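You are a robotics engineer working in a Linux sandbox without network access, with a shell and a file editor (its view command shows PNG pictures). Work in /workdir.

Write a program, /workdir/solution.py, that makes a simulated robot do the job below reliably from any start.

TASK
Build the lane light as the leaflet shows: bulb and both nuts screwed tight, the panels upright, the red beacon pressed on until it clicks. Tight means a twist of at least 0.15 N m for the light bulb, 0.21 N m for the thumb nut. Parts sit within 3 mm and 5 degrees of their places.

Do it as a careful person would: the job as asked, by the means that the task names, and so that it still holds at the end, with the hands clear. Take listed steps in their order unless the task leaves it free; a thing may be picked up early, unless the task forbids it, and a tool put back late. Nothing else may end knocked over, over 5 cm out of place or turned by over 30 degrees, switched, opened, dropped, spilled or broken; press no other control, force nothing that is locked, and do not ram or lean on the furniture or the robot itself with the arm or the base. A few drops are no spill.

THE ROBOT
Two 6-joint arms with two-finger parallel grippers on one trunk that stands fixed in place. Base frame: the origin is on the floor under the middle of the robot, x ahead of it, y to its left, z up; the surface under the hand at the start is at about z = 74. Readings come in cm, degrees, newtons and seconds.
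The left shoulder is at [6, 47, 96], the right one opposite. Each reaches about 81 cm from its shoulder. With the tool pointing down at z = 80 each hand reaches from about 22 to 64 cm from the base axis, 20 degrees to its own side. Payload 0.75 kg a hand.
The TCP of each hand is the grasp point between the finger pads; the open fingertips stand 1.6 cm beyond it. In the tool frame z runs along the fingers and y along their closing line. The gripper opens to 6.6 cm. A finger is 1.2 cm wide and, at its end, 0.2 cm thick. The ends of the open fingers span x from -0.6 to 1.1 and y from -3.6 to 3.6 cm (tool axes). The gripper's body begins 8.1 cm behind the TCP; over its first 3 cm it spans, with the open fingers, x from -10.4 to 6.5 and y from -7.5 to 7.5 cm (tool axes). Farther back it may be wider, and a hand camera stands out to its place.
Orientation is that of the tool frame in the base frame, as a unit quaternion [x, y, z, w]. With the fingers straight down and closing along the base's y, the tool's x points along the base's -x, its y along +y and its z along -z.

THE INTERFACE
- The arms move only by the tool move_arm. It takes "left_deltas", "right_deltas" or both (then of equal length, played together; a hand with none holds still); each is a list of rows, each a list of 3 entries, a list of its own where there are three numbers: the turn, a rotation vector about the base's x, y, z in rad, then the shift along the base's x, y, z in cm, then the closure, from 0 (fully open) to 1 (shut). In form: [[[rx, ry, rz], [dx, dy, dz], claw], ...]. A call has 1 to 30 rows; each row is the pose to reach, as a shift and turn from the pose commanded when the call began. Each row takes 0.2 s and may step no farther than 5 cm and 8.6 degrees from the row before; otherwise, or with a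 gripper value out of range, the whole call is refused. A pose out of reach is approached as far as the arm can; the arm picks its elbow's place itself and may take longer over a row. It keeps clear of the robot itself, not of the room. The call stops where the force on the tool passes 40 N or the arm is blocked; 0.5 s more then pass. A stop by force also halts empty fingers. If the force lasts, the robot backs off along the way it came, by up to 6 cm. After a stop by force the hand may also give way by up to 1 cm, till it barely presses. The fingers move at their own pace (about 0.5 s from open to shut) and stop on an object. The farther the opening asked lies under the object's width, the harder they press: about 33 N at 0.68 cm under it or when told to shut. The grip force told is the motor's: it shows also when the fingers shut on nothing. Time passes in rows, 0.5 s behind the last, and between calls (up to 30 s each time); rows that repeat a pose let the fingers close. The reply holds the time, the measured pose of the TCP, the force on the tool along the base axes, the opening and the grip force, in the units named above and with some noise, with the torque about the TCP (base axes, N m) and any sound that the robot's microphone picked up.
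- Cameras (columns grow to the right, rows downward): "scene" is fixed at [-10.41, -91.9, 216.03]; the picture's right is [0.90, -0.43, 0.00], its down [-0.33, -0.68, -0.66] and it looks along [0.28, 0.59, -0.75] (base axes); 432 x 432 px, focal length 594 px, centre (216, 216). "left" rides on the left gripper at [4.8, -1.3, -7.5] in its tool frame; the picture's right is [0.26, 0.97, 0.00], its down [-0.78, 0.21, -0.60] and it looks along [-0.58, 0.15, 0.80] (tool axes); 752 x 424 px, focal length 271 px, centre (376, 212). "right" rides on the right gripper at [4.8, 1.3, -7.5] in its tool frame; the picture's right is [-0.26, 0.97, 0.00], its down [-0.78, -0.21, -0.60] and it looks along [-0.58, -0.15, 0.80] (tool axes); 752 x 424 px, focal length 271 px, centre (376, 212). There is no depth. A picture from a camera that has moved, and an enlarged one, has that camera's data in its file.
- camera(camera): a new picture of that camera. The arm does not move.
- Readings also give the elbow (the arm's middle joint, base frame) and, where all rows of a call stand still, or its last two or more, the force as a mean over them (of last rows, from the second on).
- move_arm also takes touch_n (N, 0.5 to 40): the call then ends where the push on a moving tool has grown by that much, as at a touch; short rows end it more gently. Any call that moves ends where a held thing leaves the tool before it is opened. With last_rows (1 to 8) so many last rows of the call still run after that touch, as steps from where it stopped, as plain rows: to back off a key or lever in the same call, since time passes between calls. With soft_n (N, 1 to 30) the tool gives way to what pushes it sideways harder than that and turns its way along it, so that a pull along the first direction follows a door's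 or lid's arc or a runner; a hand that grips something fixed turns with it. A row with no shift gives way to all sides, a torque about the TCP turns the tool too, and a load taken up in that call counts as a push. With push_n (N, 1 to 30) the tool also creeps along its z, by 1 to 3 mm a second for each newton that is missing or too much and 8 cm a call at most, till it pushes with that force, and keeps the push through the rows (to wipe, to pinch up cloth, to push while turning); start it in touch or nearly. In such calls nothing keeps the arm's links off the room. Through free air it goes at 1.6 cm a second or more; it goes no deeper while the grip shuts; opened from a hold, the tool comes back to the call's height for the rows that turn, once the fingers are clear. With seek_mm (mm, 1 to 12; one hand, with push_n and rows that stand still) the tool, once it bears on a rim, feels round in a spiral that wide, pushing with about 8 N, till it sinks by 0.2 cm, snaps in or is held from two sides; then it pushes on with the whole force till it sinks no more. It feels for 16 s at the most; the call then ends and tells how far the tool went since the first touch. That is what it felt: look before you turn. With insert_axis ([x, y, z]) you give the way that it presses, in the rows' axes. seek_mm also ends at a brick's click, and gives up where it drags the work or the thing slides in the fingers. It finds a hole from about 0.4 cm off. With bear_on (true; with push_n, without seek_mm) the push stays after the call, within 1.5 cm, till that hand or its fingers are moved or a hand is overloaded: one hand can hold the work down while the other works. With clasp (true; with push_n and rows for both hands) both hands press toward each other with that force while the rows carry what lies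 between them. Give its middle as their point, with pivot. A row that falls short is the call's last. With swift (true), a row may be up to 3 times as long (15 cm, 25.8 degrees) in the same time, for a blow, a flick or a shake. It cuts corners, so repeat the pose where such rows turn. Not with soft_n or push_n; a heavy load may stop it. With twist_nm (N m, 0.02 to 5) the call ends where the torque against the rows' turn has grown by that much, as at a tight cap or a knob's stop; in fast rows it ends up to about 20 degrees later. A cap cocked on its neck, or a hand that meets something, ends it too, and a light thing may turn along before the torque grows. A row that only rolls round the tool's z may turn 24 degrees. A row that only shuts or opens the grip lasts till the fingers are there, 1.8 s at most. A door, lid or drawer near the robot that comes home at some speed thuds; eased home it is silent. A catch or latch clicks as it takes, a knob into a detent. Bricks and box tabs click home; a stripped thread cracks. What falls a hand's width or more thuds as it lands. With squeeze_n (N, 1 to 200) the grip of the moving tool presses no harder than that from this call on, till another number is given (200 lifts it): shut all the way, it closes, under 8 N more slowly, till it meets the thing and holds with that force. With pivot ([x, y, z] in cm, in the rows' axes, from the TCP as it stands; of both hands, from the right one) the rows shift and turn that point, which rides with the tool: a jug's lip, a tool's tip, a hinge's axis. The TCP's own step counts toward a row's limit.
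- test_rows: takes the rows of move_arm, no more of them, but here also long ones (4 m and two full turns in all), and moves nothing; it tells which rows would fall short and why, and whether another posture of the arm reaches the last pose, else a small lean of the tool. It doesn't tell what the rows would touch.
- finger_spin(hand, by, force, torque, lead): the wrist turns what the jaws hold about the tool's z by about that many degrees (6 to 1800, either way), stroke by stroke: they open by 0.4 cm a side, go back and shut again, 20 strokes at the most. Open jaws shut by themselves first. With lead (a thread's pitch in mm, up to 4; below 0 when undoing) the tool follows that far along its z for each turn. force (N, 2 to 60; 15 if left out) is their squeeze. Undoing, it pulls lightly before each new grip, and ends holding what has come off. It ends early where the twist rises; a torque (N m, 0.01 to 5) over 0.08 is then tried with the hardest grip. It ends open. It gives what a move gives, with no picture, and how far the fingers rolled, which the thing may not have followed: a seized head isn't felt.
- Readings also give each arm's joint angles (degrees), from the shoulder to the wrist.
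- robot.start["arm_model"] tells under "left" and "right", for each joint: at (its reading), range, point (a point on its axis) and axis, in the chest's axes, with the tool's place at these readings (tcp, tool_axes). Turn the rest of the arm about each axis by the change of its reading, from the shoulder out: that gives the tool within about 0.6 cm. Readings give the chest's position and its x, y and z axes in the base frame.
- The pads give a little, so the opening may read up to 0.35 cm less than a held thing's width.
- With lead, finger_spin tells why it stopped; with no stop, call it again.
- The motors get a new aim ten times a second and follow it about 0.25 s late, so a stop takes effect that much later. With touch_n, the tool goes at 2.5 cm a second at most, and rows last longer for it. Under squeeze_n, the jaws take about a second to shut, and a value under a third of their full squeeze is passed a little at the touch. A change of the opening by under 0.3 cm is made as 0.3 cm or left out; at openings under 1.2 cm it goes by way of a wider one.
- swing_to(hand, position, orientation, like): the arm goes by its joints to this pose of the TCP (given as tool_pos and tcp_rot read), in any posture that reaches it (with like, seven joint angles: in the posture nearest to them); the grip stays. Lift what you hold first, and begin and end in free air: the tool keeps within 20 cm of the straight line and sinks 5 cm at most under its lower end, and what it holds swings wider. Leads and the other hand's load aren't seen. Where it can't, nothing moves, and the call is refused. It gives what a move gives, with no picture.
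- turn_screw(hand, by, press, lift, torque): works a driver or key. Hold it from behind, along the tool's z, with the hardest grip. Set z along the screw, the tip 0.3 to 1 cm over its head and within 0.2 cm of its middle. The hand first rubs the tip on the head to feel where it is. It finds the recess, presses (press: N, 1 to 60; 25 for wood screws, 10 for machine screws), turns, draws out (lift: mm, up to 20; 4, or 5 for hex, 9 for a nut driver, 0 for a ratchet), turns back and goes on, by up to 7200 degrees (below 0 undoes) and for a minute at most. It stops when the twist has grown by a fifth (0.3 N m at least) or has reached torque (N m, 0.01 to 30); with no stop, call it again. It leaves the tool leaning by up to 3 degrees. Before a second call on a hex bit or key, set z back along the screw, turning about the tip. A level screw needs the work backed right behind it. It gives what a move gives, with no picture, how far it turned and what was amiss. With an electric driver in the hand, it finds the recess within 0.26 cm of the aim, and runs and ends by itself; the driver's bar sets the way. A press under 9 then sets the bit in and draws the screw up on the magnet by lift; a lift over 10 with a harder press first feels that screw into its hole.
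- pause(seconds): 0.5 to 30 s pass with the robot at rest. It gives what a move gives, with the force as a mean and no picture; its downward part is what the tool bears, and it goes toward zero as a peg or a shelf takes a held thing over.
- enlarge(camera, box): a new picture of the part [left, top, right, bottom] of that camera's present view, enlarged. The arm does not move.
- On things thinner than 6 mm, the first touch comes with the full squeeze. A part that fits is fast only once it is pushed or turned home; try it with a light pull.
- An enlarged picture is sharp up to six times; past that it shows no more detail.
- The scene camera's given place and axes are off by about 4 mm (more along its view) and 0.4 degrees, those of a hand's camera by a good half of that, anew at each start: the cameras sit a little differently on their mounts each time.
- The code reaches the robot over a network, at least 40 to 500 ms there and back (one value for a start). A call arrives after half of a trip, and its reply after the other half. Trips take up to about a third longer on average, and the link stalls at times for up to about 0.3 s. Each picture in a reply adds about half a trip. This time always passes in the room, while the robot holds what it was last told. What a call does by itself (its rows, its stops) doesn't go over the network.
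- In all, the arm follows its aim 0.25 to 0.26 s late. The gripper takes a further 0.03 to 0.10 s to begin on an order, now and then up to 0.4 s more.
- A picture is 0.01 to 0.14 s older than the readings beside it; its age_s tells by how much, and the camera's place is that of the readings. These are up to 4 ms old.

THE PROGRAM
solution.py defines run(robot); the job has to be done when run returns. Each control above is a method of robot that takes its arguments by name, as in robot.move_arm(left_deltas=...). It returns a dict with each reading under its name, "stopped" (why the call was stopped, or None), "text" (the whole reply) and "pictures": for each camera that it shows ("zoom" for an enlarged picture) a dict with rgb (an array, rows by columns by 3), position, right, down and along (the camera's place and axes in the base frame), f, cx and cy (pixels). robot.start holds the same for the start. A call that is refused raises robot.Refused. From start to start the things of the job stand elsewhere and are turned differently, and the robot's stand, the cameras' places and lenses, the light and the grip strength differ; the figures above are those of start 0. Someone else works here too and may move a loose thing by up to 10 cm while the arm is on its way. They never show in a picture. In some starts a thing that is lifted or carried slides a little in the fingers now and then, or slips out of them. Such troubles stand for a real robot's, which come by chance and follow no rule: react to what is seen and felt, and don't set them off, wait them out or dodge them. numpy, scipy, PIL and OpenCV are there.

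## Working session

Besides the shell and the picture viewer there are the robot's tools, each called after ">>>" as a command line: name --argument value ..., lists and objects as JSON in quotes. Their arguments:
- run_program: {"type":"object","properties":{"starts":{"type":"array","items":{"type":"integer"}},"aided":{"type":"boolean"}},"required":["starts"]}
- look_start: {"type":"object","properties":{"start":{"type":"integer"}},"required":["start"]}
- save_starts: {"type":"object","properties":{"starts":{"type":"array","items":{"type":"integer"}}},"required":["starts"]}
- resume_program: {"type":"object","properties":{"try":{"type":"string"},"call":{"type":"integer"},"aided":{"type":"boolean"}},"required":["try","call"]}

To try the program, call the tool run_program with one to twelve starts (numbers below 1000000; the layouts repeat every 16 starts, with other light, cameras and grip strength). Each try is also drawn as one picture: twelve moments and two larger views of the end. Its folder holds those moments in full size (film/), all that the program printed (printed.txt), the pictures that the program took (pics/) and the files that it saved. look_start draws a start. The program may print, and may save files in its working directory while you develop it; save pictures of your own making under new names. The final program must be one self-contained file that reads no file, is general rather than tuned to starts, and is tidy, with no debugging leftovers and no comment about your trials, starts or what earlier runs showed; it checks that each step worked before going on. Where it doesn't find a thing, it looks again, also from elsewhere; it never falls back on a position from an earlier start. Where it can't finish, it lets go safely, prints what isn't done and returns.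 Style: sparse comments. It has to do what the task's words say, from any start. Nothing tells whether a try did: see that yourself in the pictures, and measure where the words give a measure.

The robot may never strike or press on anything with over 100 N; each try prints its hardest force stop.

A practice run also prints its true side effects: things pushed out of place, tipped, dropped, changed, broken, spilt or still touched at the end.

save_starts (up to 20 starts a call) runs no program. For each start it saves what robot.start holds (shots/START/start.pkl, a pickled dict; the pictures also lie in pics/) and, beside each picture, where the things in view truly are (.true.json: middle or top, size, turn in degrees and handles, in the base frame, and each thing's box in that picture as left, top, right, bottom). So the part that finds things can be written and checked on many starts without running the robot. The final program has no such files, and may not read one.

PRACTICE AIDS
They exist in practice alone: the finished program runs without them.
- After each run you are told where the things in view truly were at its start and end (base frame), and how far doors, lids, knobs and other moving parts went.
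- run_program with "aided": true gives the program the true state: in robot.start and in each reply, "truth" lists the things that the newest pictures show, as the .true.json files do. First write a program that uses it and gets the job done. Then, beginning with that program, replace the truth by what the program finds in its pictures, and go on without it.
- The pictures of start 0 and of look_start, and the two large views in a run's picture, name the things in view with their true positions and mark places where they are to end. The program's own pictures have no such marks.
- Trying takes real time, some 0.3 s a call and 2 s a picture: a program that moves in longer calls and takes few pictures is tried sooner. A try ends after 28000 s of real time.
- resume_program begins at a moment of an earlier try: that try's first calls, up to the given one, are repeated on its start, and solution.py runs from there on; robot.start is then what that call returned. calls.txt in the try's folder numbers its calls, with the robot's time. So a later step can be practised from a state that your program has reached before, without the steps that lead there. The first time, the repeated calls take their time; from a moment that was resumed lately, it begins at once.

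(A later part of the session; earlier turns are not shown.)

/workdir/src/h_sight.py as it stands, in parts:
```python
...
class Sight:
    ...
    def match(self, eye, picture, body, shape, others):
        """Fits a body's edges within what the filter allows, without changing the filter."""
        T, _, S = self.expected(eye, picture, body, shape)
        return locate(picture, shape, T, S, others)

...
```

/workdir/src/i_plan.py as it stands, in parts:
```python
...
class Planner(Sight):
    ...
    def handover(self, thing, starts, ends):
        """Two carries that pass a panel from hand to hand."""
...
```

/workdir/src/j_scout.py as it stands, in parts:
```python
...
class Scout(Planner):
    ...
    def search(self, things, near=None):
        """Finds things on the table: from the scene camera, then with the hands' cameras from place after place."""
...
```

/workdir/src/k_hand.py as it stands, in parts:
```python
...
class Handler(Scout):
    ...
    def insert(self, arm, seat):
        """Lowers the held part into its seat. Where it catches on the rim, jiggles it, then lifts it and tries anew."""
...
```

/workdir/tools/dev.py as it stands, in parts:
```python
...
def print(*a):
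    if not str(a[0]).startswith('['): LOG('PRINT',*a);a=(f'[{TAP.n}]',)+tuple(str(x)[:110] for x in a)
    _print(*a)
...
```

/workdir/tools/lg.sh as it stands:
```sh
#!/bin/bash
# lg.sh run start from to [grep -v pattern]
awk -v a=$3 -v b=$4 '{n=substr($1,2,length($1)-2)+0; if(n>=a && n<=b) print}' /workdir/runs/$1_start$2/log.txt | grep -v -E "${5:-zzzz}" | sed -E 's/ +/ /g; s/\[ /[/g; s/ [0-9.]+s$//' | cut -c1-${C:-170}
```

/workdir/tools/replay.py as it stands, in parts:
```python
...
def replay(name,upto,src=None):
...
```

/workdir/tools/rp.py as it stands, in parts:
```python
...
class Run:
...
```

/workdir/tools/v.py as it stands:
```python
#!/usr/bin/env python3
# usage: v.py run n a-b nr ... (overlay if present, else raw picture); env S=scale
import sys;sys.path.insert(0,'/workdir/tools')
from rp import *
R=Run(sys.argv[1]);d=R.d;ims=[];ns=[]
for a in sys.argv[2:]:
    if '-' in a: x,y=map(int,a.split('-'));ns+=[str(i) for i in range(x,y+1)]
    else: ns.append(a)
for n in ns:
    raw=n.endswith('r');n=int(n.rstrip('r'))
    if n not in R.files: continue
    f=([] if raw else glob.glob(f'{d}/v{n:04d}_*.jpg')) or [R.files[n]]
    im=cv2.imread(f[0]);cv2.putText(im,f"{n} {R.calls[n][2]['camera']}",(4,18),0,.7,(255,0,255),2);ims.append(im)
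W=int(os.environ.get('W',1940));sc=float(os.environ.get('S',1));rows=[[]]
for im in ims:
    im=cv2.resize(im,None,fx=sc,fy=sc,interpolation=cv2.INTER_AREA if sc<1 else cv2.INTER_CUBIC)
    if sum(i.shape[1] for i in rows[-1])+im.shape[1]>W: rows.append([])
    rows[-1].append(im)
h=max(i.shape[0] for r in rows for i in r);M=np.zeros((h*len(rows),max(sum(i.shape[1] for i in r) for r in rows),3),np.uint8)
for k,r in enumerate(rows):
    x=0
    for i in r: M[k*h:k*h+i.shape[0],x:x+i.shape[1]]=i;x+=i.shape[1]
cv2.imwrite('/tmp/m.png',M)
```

```bash
cd /workdir; python3 - <<'E'
import re,numpy as np
for s in range(2,14):
    L=open(f'runs/026_start{s}/log.txt').read().split('\n');o=''
    for l in L:
        m=re.match(r'\[(\d+)\]\s+(\w+) ?(.*)',l)
        if not m: continue
        k,r=m[2],m[3]
        if k=='STEP': o+=' | '+r[:4]+' '
        if k=='pick': o+='P'
        if k=='watch': o+='w'
        if k=='sink': o+='s'
        if k=='shake': o+='~'
        if k=='arc': o+=' '+re.sub(r'np.float64|\(|\)','',r).replace('tilt ','').replace('left','L').replace('right','R')+' '
        if k=='send' : 
            if ' 2 F' not in l: o+='t'
        if k=='PRINT': o+='!'
    print(s,re.sub(r't{3,}',lambda m:f't{len(m[0])}',o))
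E
C=150 tools/lg.sh 026 9 410 451 "see scene" | grep -v "see right \(base\|roof\) ok" | tail -48
```

```text
2  | bulb Pwwwsws L 0 -265.0, 270 t9 | side P! | side ! | side ! | side ! | side ! | side ! | side !!
3  | bulb Pwwwsws R 0 -180.0, 270 t8 | side PPwwwsws | side Pwwwsws | numb Pwwwsws | numb Pwwwsws | roof ! | roof Pwwws~swwwwsws | thum Pwwwwsws L 0 -275.0, 270 t19 | thum Pwwwsws R 0 -190.0, 270 t34 | beac Pwwwsws!
4  | bulb Pwwwsws L 0 -270.0, 270 t8 | side Pwwwsws | side Pwwwwsws | numb Pwwwsws | numb Pwwwsws | roof Pwwwsws | thum Pwwwsws L 36 -355.0, 100 t44 | thum Pwwwsws L 0 -265.0, 270 t19 | beac Pwwwwsws!
5  | bulb ! | bulb ! | bulb ! | bulb ! | bulb ! | bulb ! | bulb !!
6  | bulb PsPwwwsws L 0 -260.0, 270 t10 | side Pwwwsws | side Pwwwwsws | numb Pwwwsws | numb Pwwwsws | roof PsPsPwwwsws | thum Pwwwws~s~sw!!!!!!!!!!!
7  | bulb Pwwwsws L 0 -80.0, 270 ! | bulb  L 0 -80.0, 270 ! | bulb  L 0 -80.0, 270 t8 | side Pwwwsws | side Pwwwsws | numb Pwwwsws | numb Pwwwsws | roof Pwwwsws | thum PsPwwwwsws L 0 -82.5, 270 t22 | thum Pwwwsws L 0 -70.0, 270 t20 | beac PsPwwwsws!
8  | bulb Pwwwsws L 0 -92.5, 270 t8 | side Pwwwsws | side Pwwwsws | numb Pwwwsws | numb Pwwwsws | roof Pwwwsws | thum Pwwwsws L 0 -90.0, 270 t19 | thum Pwwwsws L 24 -175.0, 110 t42 | beac Pwwwsws!
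9  | bulb Pwwwsws L 0 -260.0, 270 t8 | side Pwwwsws | side Pwwwsws | numb Pwwwsws | numb Pwwwwsws | roof PsPsPwwwsws | thum Pwwww!!!!!!!!!!!
10  | bulb PwwwwswsPwwwwwwsws L 0 -265.0, 270 t8 | side Pwwwsws | side Pwwwsws | numb Pwwsws | numb Pwwwwsws | roof Pwwwsws | thum Pwwwsws L 0 -260.0, 270 t19 | thum Pwwwwsws L 27 -340.0, 125 t38 | beac PsPwwwsws!
11  | bulb Pwws~sws R 24 -145.0, 35 t27 | side PPwwwsws | side Pwwwsws | numb Pwwwsws | numb P! | numb ! | numb ! | numb ! | numb ! | numb ! | numb Pwwwwsws | roof ! | roof Pwwwsws | thum Pwwwsws L 0 -270.0, 270 t21 | thum Pwwwsws R 30 -270.0, 110 t44 | beac Pwwwsws!
12  | bulb Pwwwsws L 0 -85.0, 270 t8 | side Pwwwsws | side Pwwwsws | numb Pwwwsws | numb Pwwwsws | roof Pwwwsws | thum Pwwwsws L 30 -160.0, 125 t37 | thum Pwwwsws L 0 -80.0, 270 t19 | beac Pwwwsws!
13  | bulb Pwwsws L 0 -275.0, 270 t9 | side Pwwwsws | side P! | side ! | side ! | side ! | side ! | side ! | side !!
[411] plan thumb nut [56.12 5.31] rest 0.6 l30(4.2) 0
[411] plan thumb nut [56.12 5.31] rest 0.6 r48(6.7) 0
[412] travel left [38.56 44.54 101.5 ] miss [0.01 -0.01 -0.12 -0.1 0.22 -0.14]
[413] travel right [30.64 -19.73 80.15] miss [0.28 0.19 0.12 -0.31 -0.33 0.19]
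[414] see right thumb nut ok 69/69 [-0.04 -0.03 -0.02 -0.03 0.03 2.77]
[415] straight right [-0.05 -0.14 0.06 -0.8 -0.04 -0.06] F [0.2 1.8 1.5]
[416] see right thumb nut ok 65/65 [-0.01 -0.04 0. -0.03 0. -0.31]
[417] settle right True 1 [-0.22 0.21 0.57 -0.77 -0.04 -0.06] -> [-0.13 0.02 -0.16 -0.09 -0.05 -0.03]
[418] straight right [0.05 -0.04 -0.01 0.15 0.08 -0.11] F [0. 0.8 1.8]
[419] see right thumb nut ok 63/66 [-0.03 0.01 0.02 -0.01 -0.01 0.62]
[420] straight right [0.03 -0.03 -0.03 0.13 -0.07 -0.14] F [0.2 0.1 1.7]
[421] settle right True 1 [-0.06 0.13 0.22 0.13 -0.07 -0.14] -> [0.02 -0.02 -0.05 -0.05 -0.1 -0.03]
[422] grip right (0,) gap 2.66 32.80
[423] straight right [-0.04 -0.05 -0.12 -0.27 0.03 0.14] F [2.1 3.6 -2.8]
[424] see right thumb nut NO 16/37 [0.03 -0.04 -0.02 -0.08 -0.04 -0. ]
[424] pick thumb nut in hand [0.01 0. -0.1 -0.06 0.11 0.02]
[426] travel right [55.74 4.91 94.6 ] miss [-0.04 -0.06 0.01 -0.1 -0.05 0.01]
[429] travel left [42.73 13.06 97.25] miss [0.1 0.13 0.24 0.13 -0.13 0.22]
[430] see left base ok 35/37 [-0.04 0.09 -0. 0.09 0.03 0.02]
[431] see right thumb nut NO 15/37 [0.03 0.03 -0.03 0.04 -0.09 -0.01]
[432] see left base ok 20/21 [-0. -0. 0.01 -0.03 0. 0.02]
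[432] see left roof ok 191/220 [-0.04 0.01 -0.01 -0. 0.04 0.12]
[432] see left thumb nut NO 7/8 [0.08 0.09 -0.06 -0.03 0.03 -0.01]
[433] watch 0.30 [-0.03 -0.09 4.02] lean [0.09 0.18]
[434] send right 2 F [0.5 0.6 0.3] T [-0.12 0. 0.04] gap 2.66 [55.71 4.94 92.59] [30.08 30.14]
[434] straight right [-0.07 -0.04 0. 0.06 0.09 0.12] F [0.5 0.6 0.3]
[435] see right thumb nut NO 20/38 [0.02 0.01 -0.02 -0.02 0.14 0.01]
[436] see left base ok 20/21 [-0. -0. 0.01 -0.01 -0. 0.01]
[436] see left roof ok 193/220 [-0.02 0. 0. 0.02 0.01 0.03]
[436] see left thumb nut NO 0/0 [0. 0. 0. 0. 0. 0.]
[437] watch 0.30 [-0.08 -0.05 2. ] lean [0.16 0.09]
[441] settle right True 4 [-0.08 -0.05 0.55 -0. 0.12 0.12] -> [-0.01 -0.05 0.04 -0.4 0.19 0.11]
[442] see right thumb nut NO 18/37 [0.04 0.04 -0.03 -0.03 0.08 -0.01]
[442] see right base NO 16/30 [0.04 -0.05 0.05 -0.01 -0.05 -0.01]
[443] see left base ok 20/21 [0. 0. -0. 0. 0. 0.]
[443] see left roof ok 193/220 [-0.01 0. 0. 0.01 0.03 0.05]
[443] see left thumb nut NO 0/0 [0. 0. 0. 0. 0. 0.]
[444] watch 0.91 [-0.05 0.04 1.8 ] lean [0.19 0.27]
[446] settle right True 2 [-0.05 0.04 0.35 -0.19 0.13 0.15] -> [-0.05 -0.05 0.12 -0.4 0.72 -0.01]
[447] see right thumb nut ok 44/65 [0.15 0.22 -0.39 -8.8 7.98 1.05]
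[448] see left base NO 9/10 [0.01 0. 0.01 -0.02 -0.01 0.03]
[448] see left roof ok 190/220 [0. -0. -0.01 0.06 0.04 -0.06]
[448] see left thumb nut NO 7/9 [-0.34 -0.38 0.12 0.3 2. 12.36]
[449] watch 0.64 [0.11 0.11 0.98] lean [8.67 9.41]
[450] !! row 5 (right hand): the force on the tool passed its limit at 40 N (the readings are from after the stop) []
[450] PRINT setback: the hand met something
[451] straight left [-0.04 0.32 -0.05 -0.04 0.22 0.14] F [2.1 -3.8 0.1]
[451] PRINT setback: row 1 steps farther than a row can; nothing moved
```

```bash
cd /workdir; S=0.8 tools/v.py 026/9 419 424 431 447 432 448; grep -n "stops\|force" runs/026_start7/log.txt | head -5;  C=150 tools/lg.sh 026 7 530 560 "see" ; C=150 tools/lg.sh 026 11 680 690 "see"
```

```text
811:[557]    !! row 20 (left hand): the force on the tool passed its limit at 40 N (the readings are from after the stop) []
[530] height 0.03 [-5.51 8.46 11.63 0.15 0.44]
[531] settle left True 1 [0.01 0.12 -0.55 0.41 0.34 -0.05] -> [0.05 -0.11 0.14 0.06 0.53 0.22]
[532] grip left (0, 200) gap 2.70 24.00
[533] send left 29 F [-6.1 5.9 -9.7] T [-0.05 0.01 0.01] gap 2.67 [47.02 14.97 91.31] [-0.29 0.02]
[534] grip left (4.95,) gap 4.97 0.20
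[537] settle left True 2 [-0.02 -0.08 -0.51 0.17 0.41 -0.55] -> [0.06 0.03 -0.02 0.72 0.47 0.16]
[538] grip left (0, 200) gap 2.67 24.10
[539] !! row 27 (left hand): the held thing left the tool []
[539] send left 29 F [1.3 -0.9 0.5] T [0.11 0.1 -0.03] gap 0.00 [46.19 13.61 91.64] [-0.37 -1.55]
[540] grip left (4.95,) gap 4.89 0.10
[543] height -0.01 [-5.51 8.46 11.59 0.17 0.41]
[546] settle left True 3 [0.28 0.22 1.11 1.18 -0.67 -0.19] -> [0.01 -0.11 0.05 -0.4 -0.1 -0.02]
[547] grip left (0, 200) gap 2.70 24.00
[548] !! row 27 (left hand): the torque grew by the amount asked []
[548] send left 29 F [-2.5 1.9 3.7] T [-0.14 -0.05 0. ] gap 2.15 [45.87 14.96 90.25] [-1.89 1.57]
[549] grip left (4.95,) gap 4.95 0.10
[552] height -0.02 [-5.52 8.45 11.58 0.19 0.38]
[555] settle left True 3 [0.51 -0. 1.93 0.61 -1.44 0.29] -> [-0.02 0.04 -0.08 -0.41 -0.53 0.05]
[556] grip left (0, 200) gap 2.65 24.40
[557] !! row 20 (left hand): the force on the tool passed its limit at 40 N (the readings are from after the stop) []
[557] send left 29 F [-3. 1.5 5.5] T [0.09 0.07 0.02] gap 0.62 [45.25 13.87 90.13] [-1.71 1.12]
[558] grip left (4.95,) gap 4.90 0.10
[684] settle left True 8 [0.26 -0.17 2.63 0.46 -1.79 -0.24] -> [0.01 0.04 0.05 -0.11 -0.1 -0.14]
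[685] grip left (0, 200) gap 2.62 21.20
[686] !! row 27 (left hand): the force on the tool passed its limit at 46 N (the readings are from after the stop) []
[686] send left 29 F [-4.9 4.3 2.2] T [-0.02 0.03 -0.01] gap 0.00 [44.28 7.68 90.8 ] [-2.97 3.29]
[687] grip left (4.95,) gap 4.92 0.10
[690] height 0.09 [-5.5 8.5 11.69 -0.12 -0.34]
```

View /tmp/m.png

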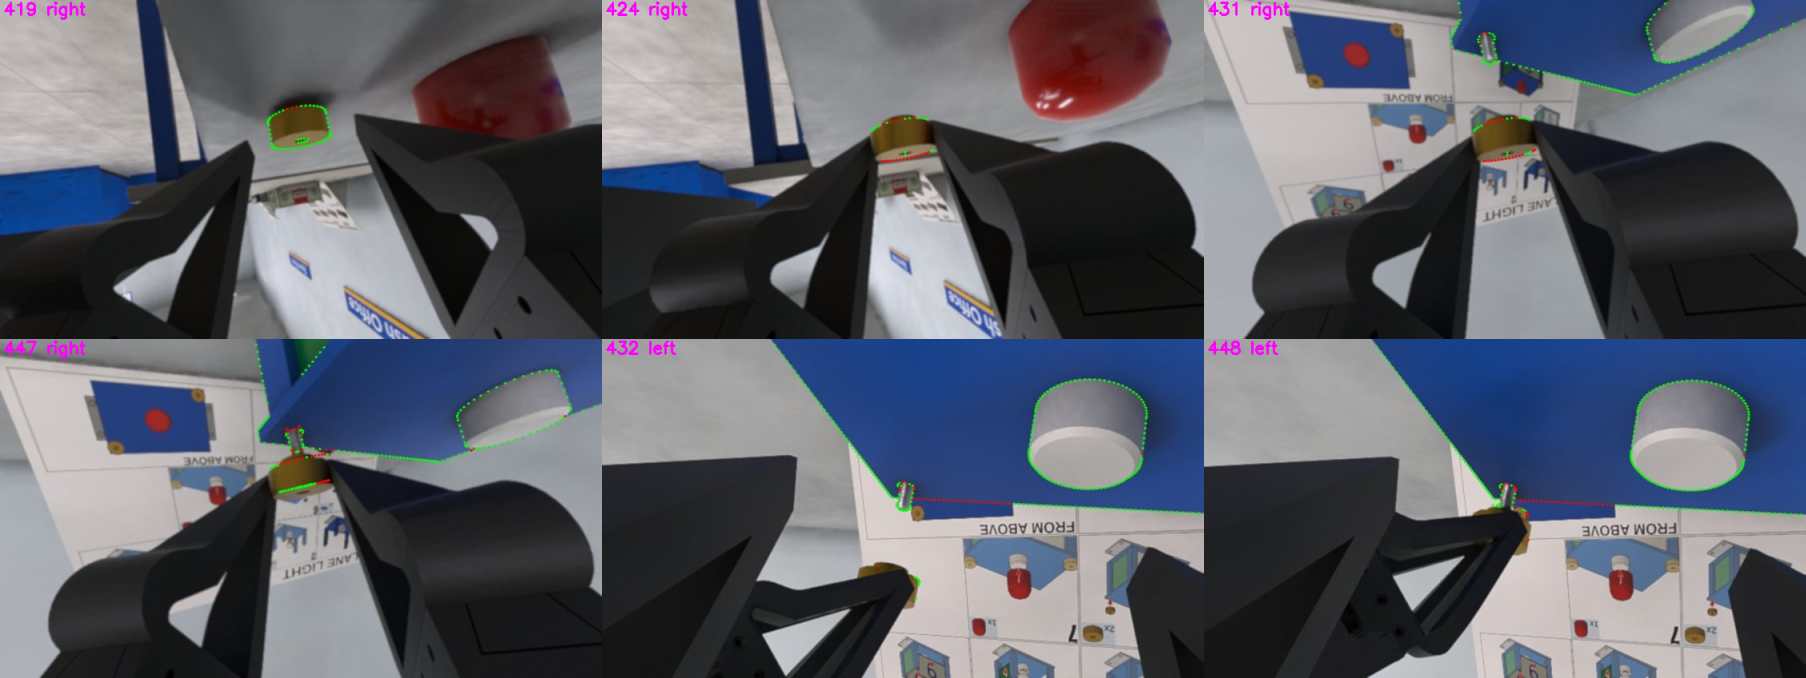

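```bash
cd /workdir; cat > /tmp/a.py <<'E'
import sys,re;sys.path.insert(0,'/workdir/tools')
from rp import *
for s in (3,4,7,8,10,11,12):
    R=Run(f'026/{s}');L=open(R.d+'/log.txt').read().split('\n');o='';on=False
    for l in L:
        m=re.match(r'\[(\d+)\]\s+(\w+) ?(.*)',l)
        if not m: continue
        n,k,r=int(m[1]),m[2],m[3]
        if k=='arc': o+='\n   '+r.split('(')[0]+':'
        if k=='height': o+=' h'+r.split()[0]
        if k=='send' and 'twist_nm' in R.calls[n][2]:
            arm=r.split()[0];c=R.calls[n][3];z=Rotation.from_quat(c[arm+'_tcp_rot']).as_matrix()[:,2];st=c['stopped'] or ''
            tz=np.array(c[arm+'_wrist_torque'])[2]
            row=re.search(r'row (\d+)',st)
            o+=f" {tz*100:.0f}"+('' if not st else ('T' if 'torque' in st else 'L' if 'left the' in st else 'F')+row[1])
            gf=c[arm+'_grip_force']
    print(s,gf,'\n'.join(x if len(x)<150 else x[:20]+' ...'+x[-130:] for x in o.split('\n')))
E
python3 /tmp/a.py
```

```text
3 23.1 
   right tilt 0 : h1.00 h1.00 8 3 h0.73 5 6 h0.45 2 6 h0.18 -31T28 h0.08 -4T3
   left tilt 0 : h0.58 h0.58 3 2 h0.49 8 2 h0.42 6 2 h0.35 6 6 h0.28 3 7 h0.21 5 5 h0.14 6 2 h0.08 7 2 h0.01 -4 -18T25 h-0.06 -11T7
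   right tilt 0 : h0 ...T12 h-0.00 5T14 h-0.01 -19T12 h-0.00 -3T11 h-0.00 2L23 h-0.00 -12T13 h0.00 -14T18 h-0.00 11T20 h0.00 -11T15 h-0.00 7T12 h0.01 -9T6
4 31.1 
   left tilt 0 : h0.98 h0.98 1 3 h0.72 3 6 h0.44 10 2 h0.18 -15T26 h0.01 -17T3
   left tilt 36 : h0 ...5 5 11 7 10 7 5 h0.46 7 6 3 7 6 9 h0.38 7 6 5 4 6 5 h0.30 7 9 3 7 6 9 h0.20 9 7 6 8 6 8 h0.13 9 8 7 9 2 8 h0.06 -7T17 h-0.04 -22T4
   left tilt 0 : h0.63 h0.64 11 0 h0.55 5 -1 h0.47 10 -1 h0.40 6 2 h0.32 4 6 h0.25 8 5 h0.17 5 0 1 h0.09 5 1 h0.03 -5T22 h-0.04 -10T3
7 24.5 
   left tilt 0 :
   left tilt 0 :
   left tilt 0 : h0.97 h1.02 2 6 h0.75 4 9 h0.48 7 2 h0.20 -27T28 h0.10 -24T10
   left tilt 0 : h0. ....51 6 0 h0.44 4 3 h0.36 -1 9 h0.29 2 4 h0.21 4 4 h0.14 5 6 h0.08 4 3 h0.03 1 -3L27 h-0.01 0T27 h-0.02 2F20 h-0.03 -7T27 h-0.03 1T6
   left tilt 0 : h0.60 h0.61 4 5 h0.53 1 7 h0.46 4 5 h0.38 2 3 h0.31 3 7 h0.23 7 -1 h0.16 1 2 0 h0.10 7 5 h0.03 34 -18T12 h0.01 -18T3
8 32.0 
   left tilt 0 : h1.00 h1.02 1 4 h0.74 5 3 h0.47 5 0 h0.18 -10T27 h0.09 -24T3
   left tilt 0 : h0.61 h0.61 5 3 h0.54 4 2 h0.46 9 2 h0.39 6 0 h0.31 3 2 h0.24 2 1 h0.17 3 5 1 h0.09 2 5 h0.03 -15T18 h0.01 -14T8
   left tilt 24 : h0 ...5 6 6 h0.45 4 6 8 3 h0.39 4 10 5 8 h0.33 4 8 7 9 h0.27 7 7 5 6 h0.21 5 7 5 7 h0.15 4 6 1 2 h0.08 2 10 7 37 h0.03 -31T3 h0.02 -36T4
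10 32.8 
   left tilt 0 : h0.97 h0.98 0 3 h0.71 7 0 h0.42 8 5 h0.14 -16T26 h0.05 -24T3
   left tilt 0 : h0.60 h0.61 4 9 h0.52 -1 0 h0.44 4 0 h0.37 5 5 h0.28 6 0 h0.20 4 1 h0.12 3 3 h0.05 1 2 h-0.01 17 -8T9 h-0.04 -27T10
   left tilt 27 : h0 ... 10 h0.50 4 7 7 10 h0.43 8 5 4 12 h0.36 6 6 5 13 h0.28 7 5 5 6 h0.21 3 5 3 9 h0.15 4 9 7 6 h0.08 4 3 35 19 h0.03 -6T7 h-0.01 -25T7
11 21.3 
   right tilt 24 : h0.98 h0.99 3 2 1 4 4 6 h0.77 4 3 6 8 5 4 h0.57 7 4 6 7 4 7 h0.36 10 7 4 3 6 4 h0.15 5 -30T11 h0.10 -28T4
   left tilt 0 : h0. ... 7 h0.52 5 1 h0.45 3 4 h0.39 3 3 h0.32 4 2 h0.25 2 3 h0.19 2 2 h0.12 0 1 h0.07 -2T29 h0.09 -1F27 h0.09 -3F27 h0.09 -4T3 h0.07 -3T3
   right tilt 30 : h ...0.42 2 7 3 8 h0.36 7 9 6 6 h0.30 4 7 0 4 h0.24 3 4 6 4 h0.18 11 8 5 1 h0.11 6 5 -1 5 h0.06 7 6 5 20 h-0.00 16 18 -1T7 h-0.01 -13T5
12 32.8 
   left tilt 0 : h0.99 h1.01 2 3 h0.74 6 4 h0.45 4 6 h0.17 -18T25 h0.08 -32T3
   left tilt 30 : h0 ...0.51 0 5 9 10 h0.45 4 9 4 6 h0.39 4 6 4 9 h0.31 7 6 -1 8 h0.27 1 5 8 7 h0.20 7 7 3 9 h0.12 6 5 6 7 h0.06 5 3 4 -20T13 h-0.02 -17T3
   left tilt 0 : h0.63 h0.62 2 0 h0.54 5 4 h0.47 3 8 h0.40 3 6 h0.32 3 5 h0.25 5 4 h0.17 6 1 4 h0.09 4 6 h0.03 -14T21 h0.02 -12T3
```

```bash
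cd /workdir; grep -h "find.* roof" runs/026_start3/log.txt runs/026_start11/log.txt; C=150 tools/lg.sh 026 3 348 353; cat tools/pl2.py; sed -n 1,30p tools/sub.py
```

```text
[17]   find scene roof True 1 pics 0.4s [ 65.71 -32.78  74.  ] 0.10
[356]   find scene roof True 1 pics 0.4s [ 70.75 -31.31  74.  ] 0.49
[15]   find scene roof True 1 pics 0.3s [ 60.06 -38.05  74.  ] 57.76
[497]   find scene roof True 1 pics 0.4s [ 55.21 -32.83  74.  ] 56.66
[348] see scene base ok 73/99 [0.01 -0.01 0.01 -0.02 0.01 0. ]
[348] see scene number panel ok 55/56 [0.02 0. 0.07 0.01 0.16 0.01]
[348] check number panel [5.34 -0. -0.22 0.26 0.16]
[348] STEP roof t=468
[349] plan roof [46.27 -5.91] rest 0 r18(2.6) 0
[350] travel left [44.03 37.55 102.23] miss [0.08 0.19 -0.01 0.3 -0.06 0.03]
[351] travel right [64.83 -33.91 81.04] miss [0.08 -0.32 -0.05 -0.24 0.17 -0.3 ]
[352] see right roof NO 3/170 [0. -0. 0. -0. -0. 0.01]
[352] PRINT setback: the roof is not where it was
[353] straight right [-0.1 0.19 -0.06 0.06 -0.1 0.64] F [6.1 1.7 -1.1]
[353] STEP roof t=482
# offline dry run of the whole job's planning (choose + chains), with routes
import sys;sys.path.insert(0,'/workdir/tools')
from pl import *
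YAW={1:18,15:206}
def dry(n,jit=0):
    j=world(n);L=j.lamp;out=[];rng=np.random.default_rng(jit)
    if n in YAW:
        j.bulb.lay(BULB.resting(*{1:(63.4,21.2),15:(63.7,9.7)}[n],YAW[n]))
    for t in j.things[:8]:
        if jit: t.T=shifted(t.T,np.r_[rng.normal(0,.4,2),0])
    j.refresh=lambda:0;j.chart()
    for kind in (BULB,*PANELS,ROOF,NUT,NUT,BEACON):
        if not all(t.known for t in j.things if t.kind is kind): continue
        t0=time.time();t,seat=j.choose(kind);c,b=j.plan(t,seat);s=''
        for _ in range(3):
            if b:
                cb=min((j.plan(b[0],x,[(t.kind.shape,c[0].seat.at())])[0] for x in j.seats[b[0].kind]),key=price);s+=f'[{b[0].kind.name[:4]} {show(cb)}] '
                if np.isinf(price(cb)): break
                b[0].lay(cb[0].seat.at());c,b=j.plan(t,seat)
        dt=time.time()-t0
        out.append(f"{kind.name[:4]}{'*' if kind in PANELS and seat.rest else ''} {s}{show(c)}"+(f' {dt:.0f}s' if dt>8 else ''))
        t.put(L,seat.home,np.zeros((6,6)));t.fitted=True
    return f"{n} "+' | '.join(out)
if __name__=='__main__':
    from multiprocessing import Pool
    for s in Pool(2).starmap(dry,[(int(a),int(os.environ.get('J',0))) for a in sys.argv[1:]],1): print(s)
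def sub(f,a,b,n=1):
    f='/workdir/src/'+[x for x in __import__('os').listdir('/workdir/src') if x.startswith(f+'_')][0] if len(f)==1 else f
    s=open(f).read();assert s.count(a)>=1,(f,a);open(f,'w').write(s.replace(a,b) if n==0 else s.replace(a,b,n))
def cut(f,a,b,new):
    """replace from the start of a up to (not including) b"""
    f='/workdir/src/'+[x for x in __import__('os').listdir('/workdir/src') if x.startswith(f+'_')][0] if len(f)==1 else f
    s=open(f).read();i=s.index(a);k=s.index(b,i) if b else len(s);open(f,'w').write(s[:i]+new+s[k:])
```

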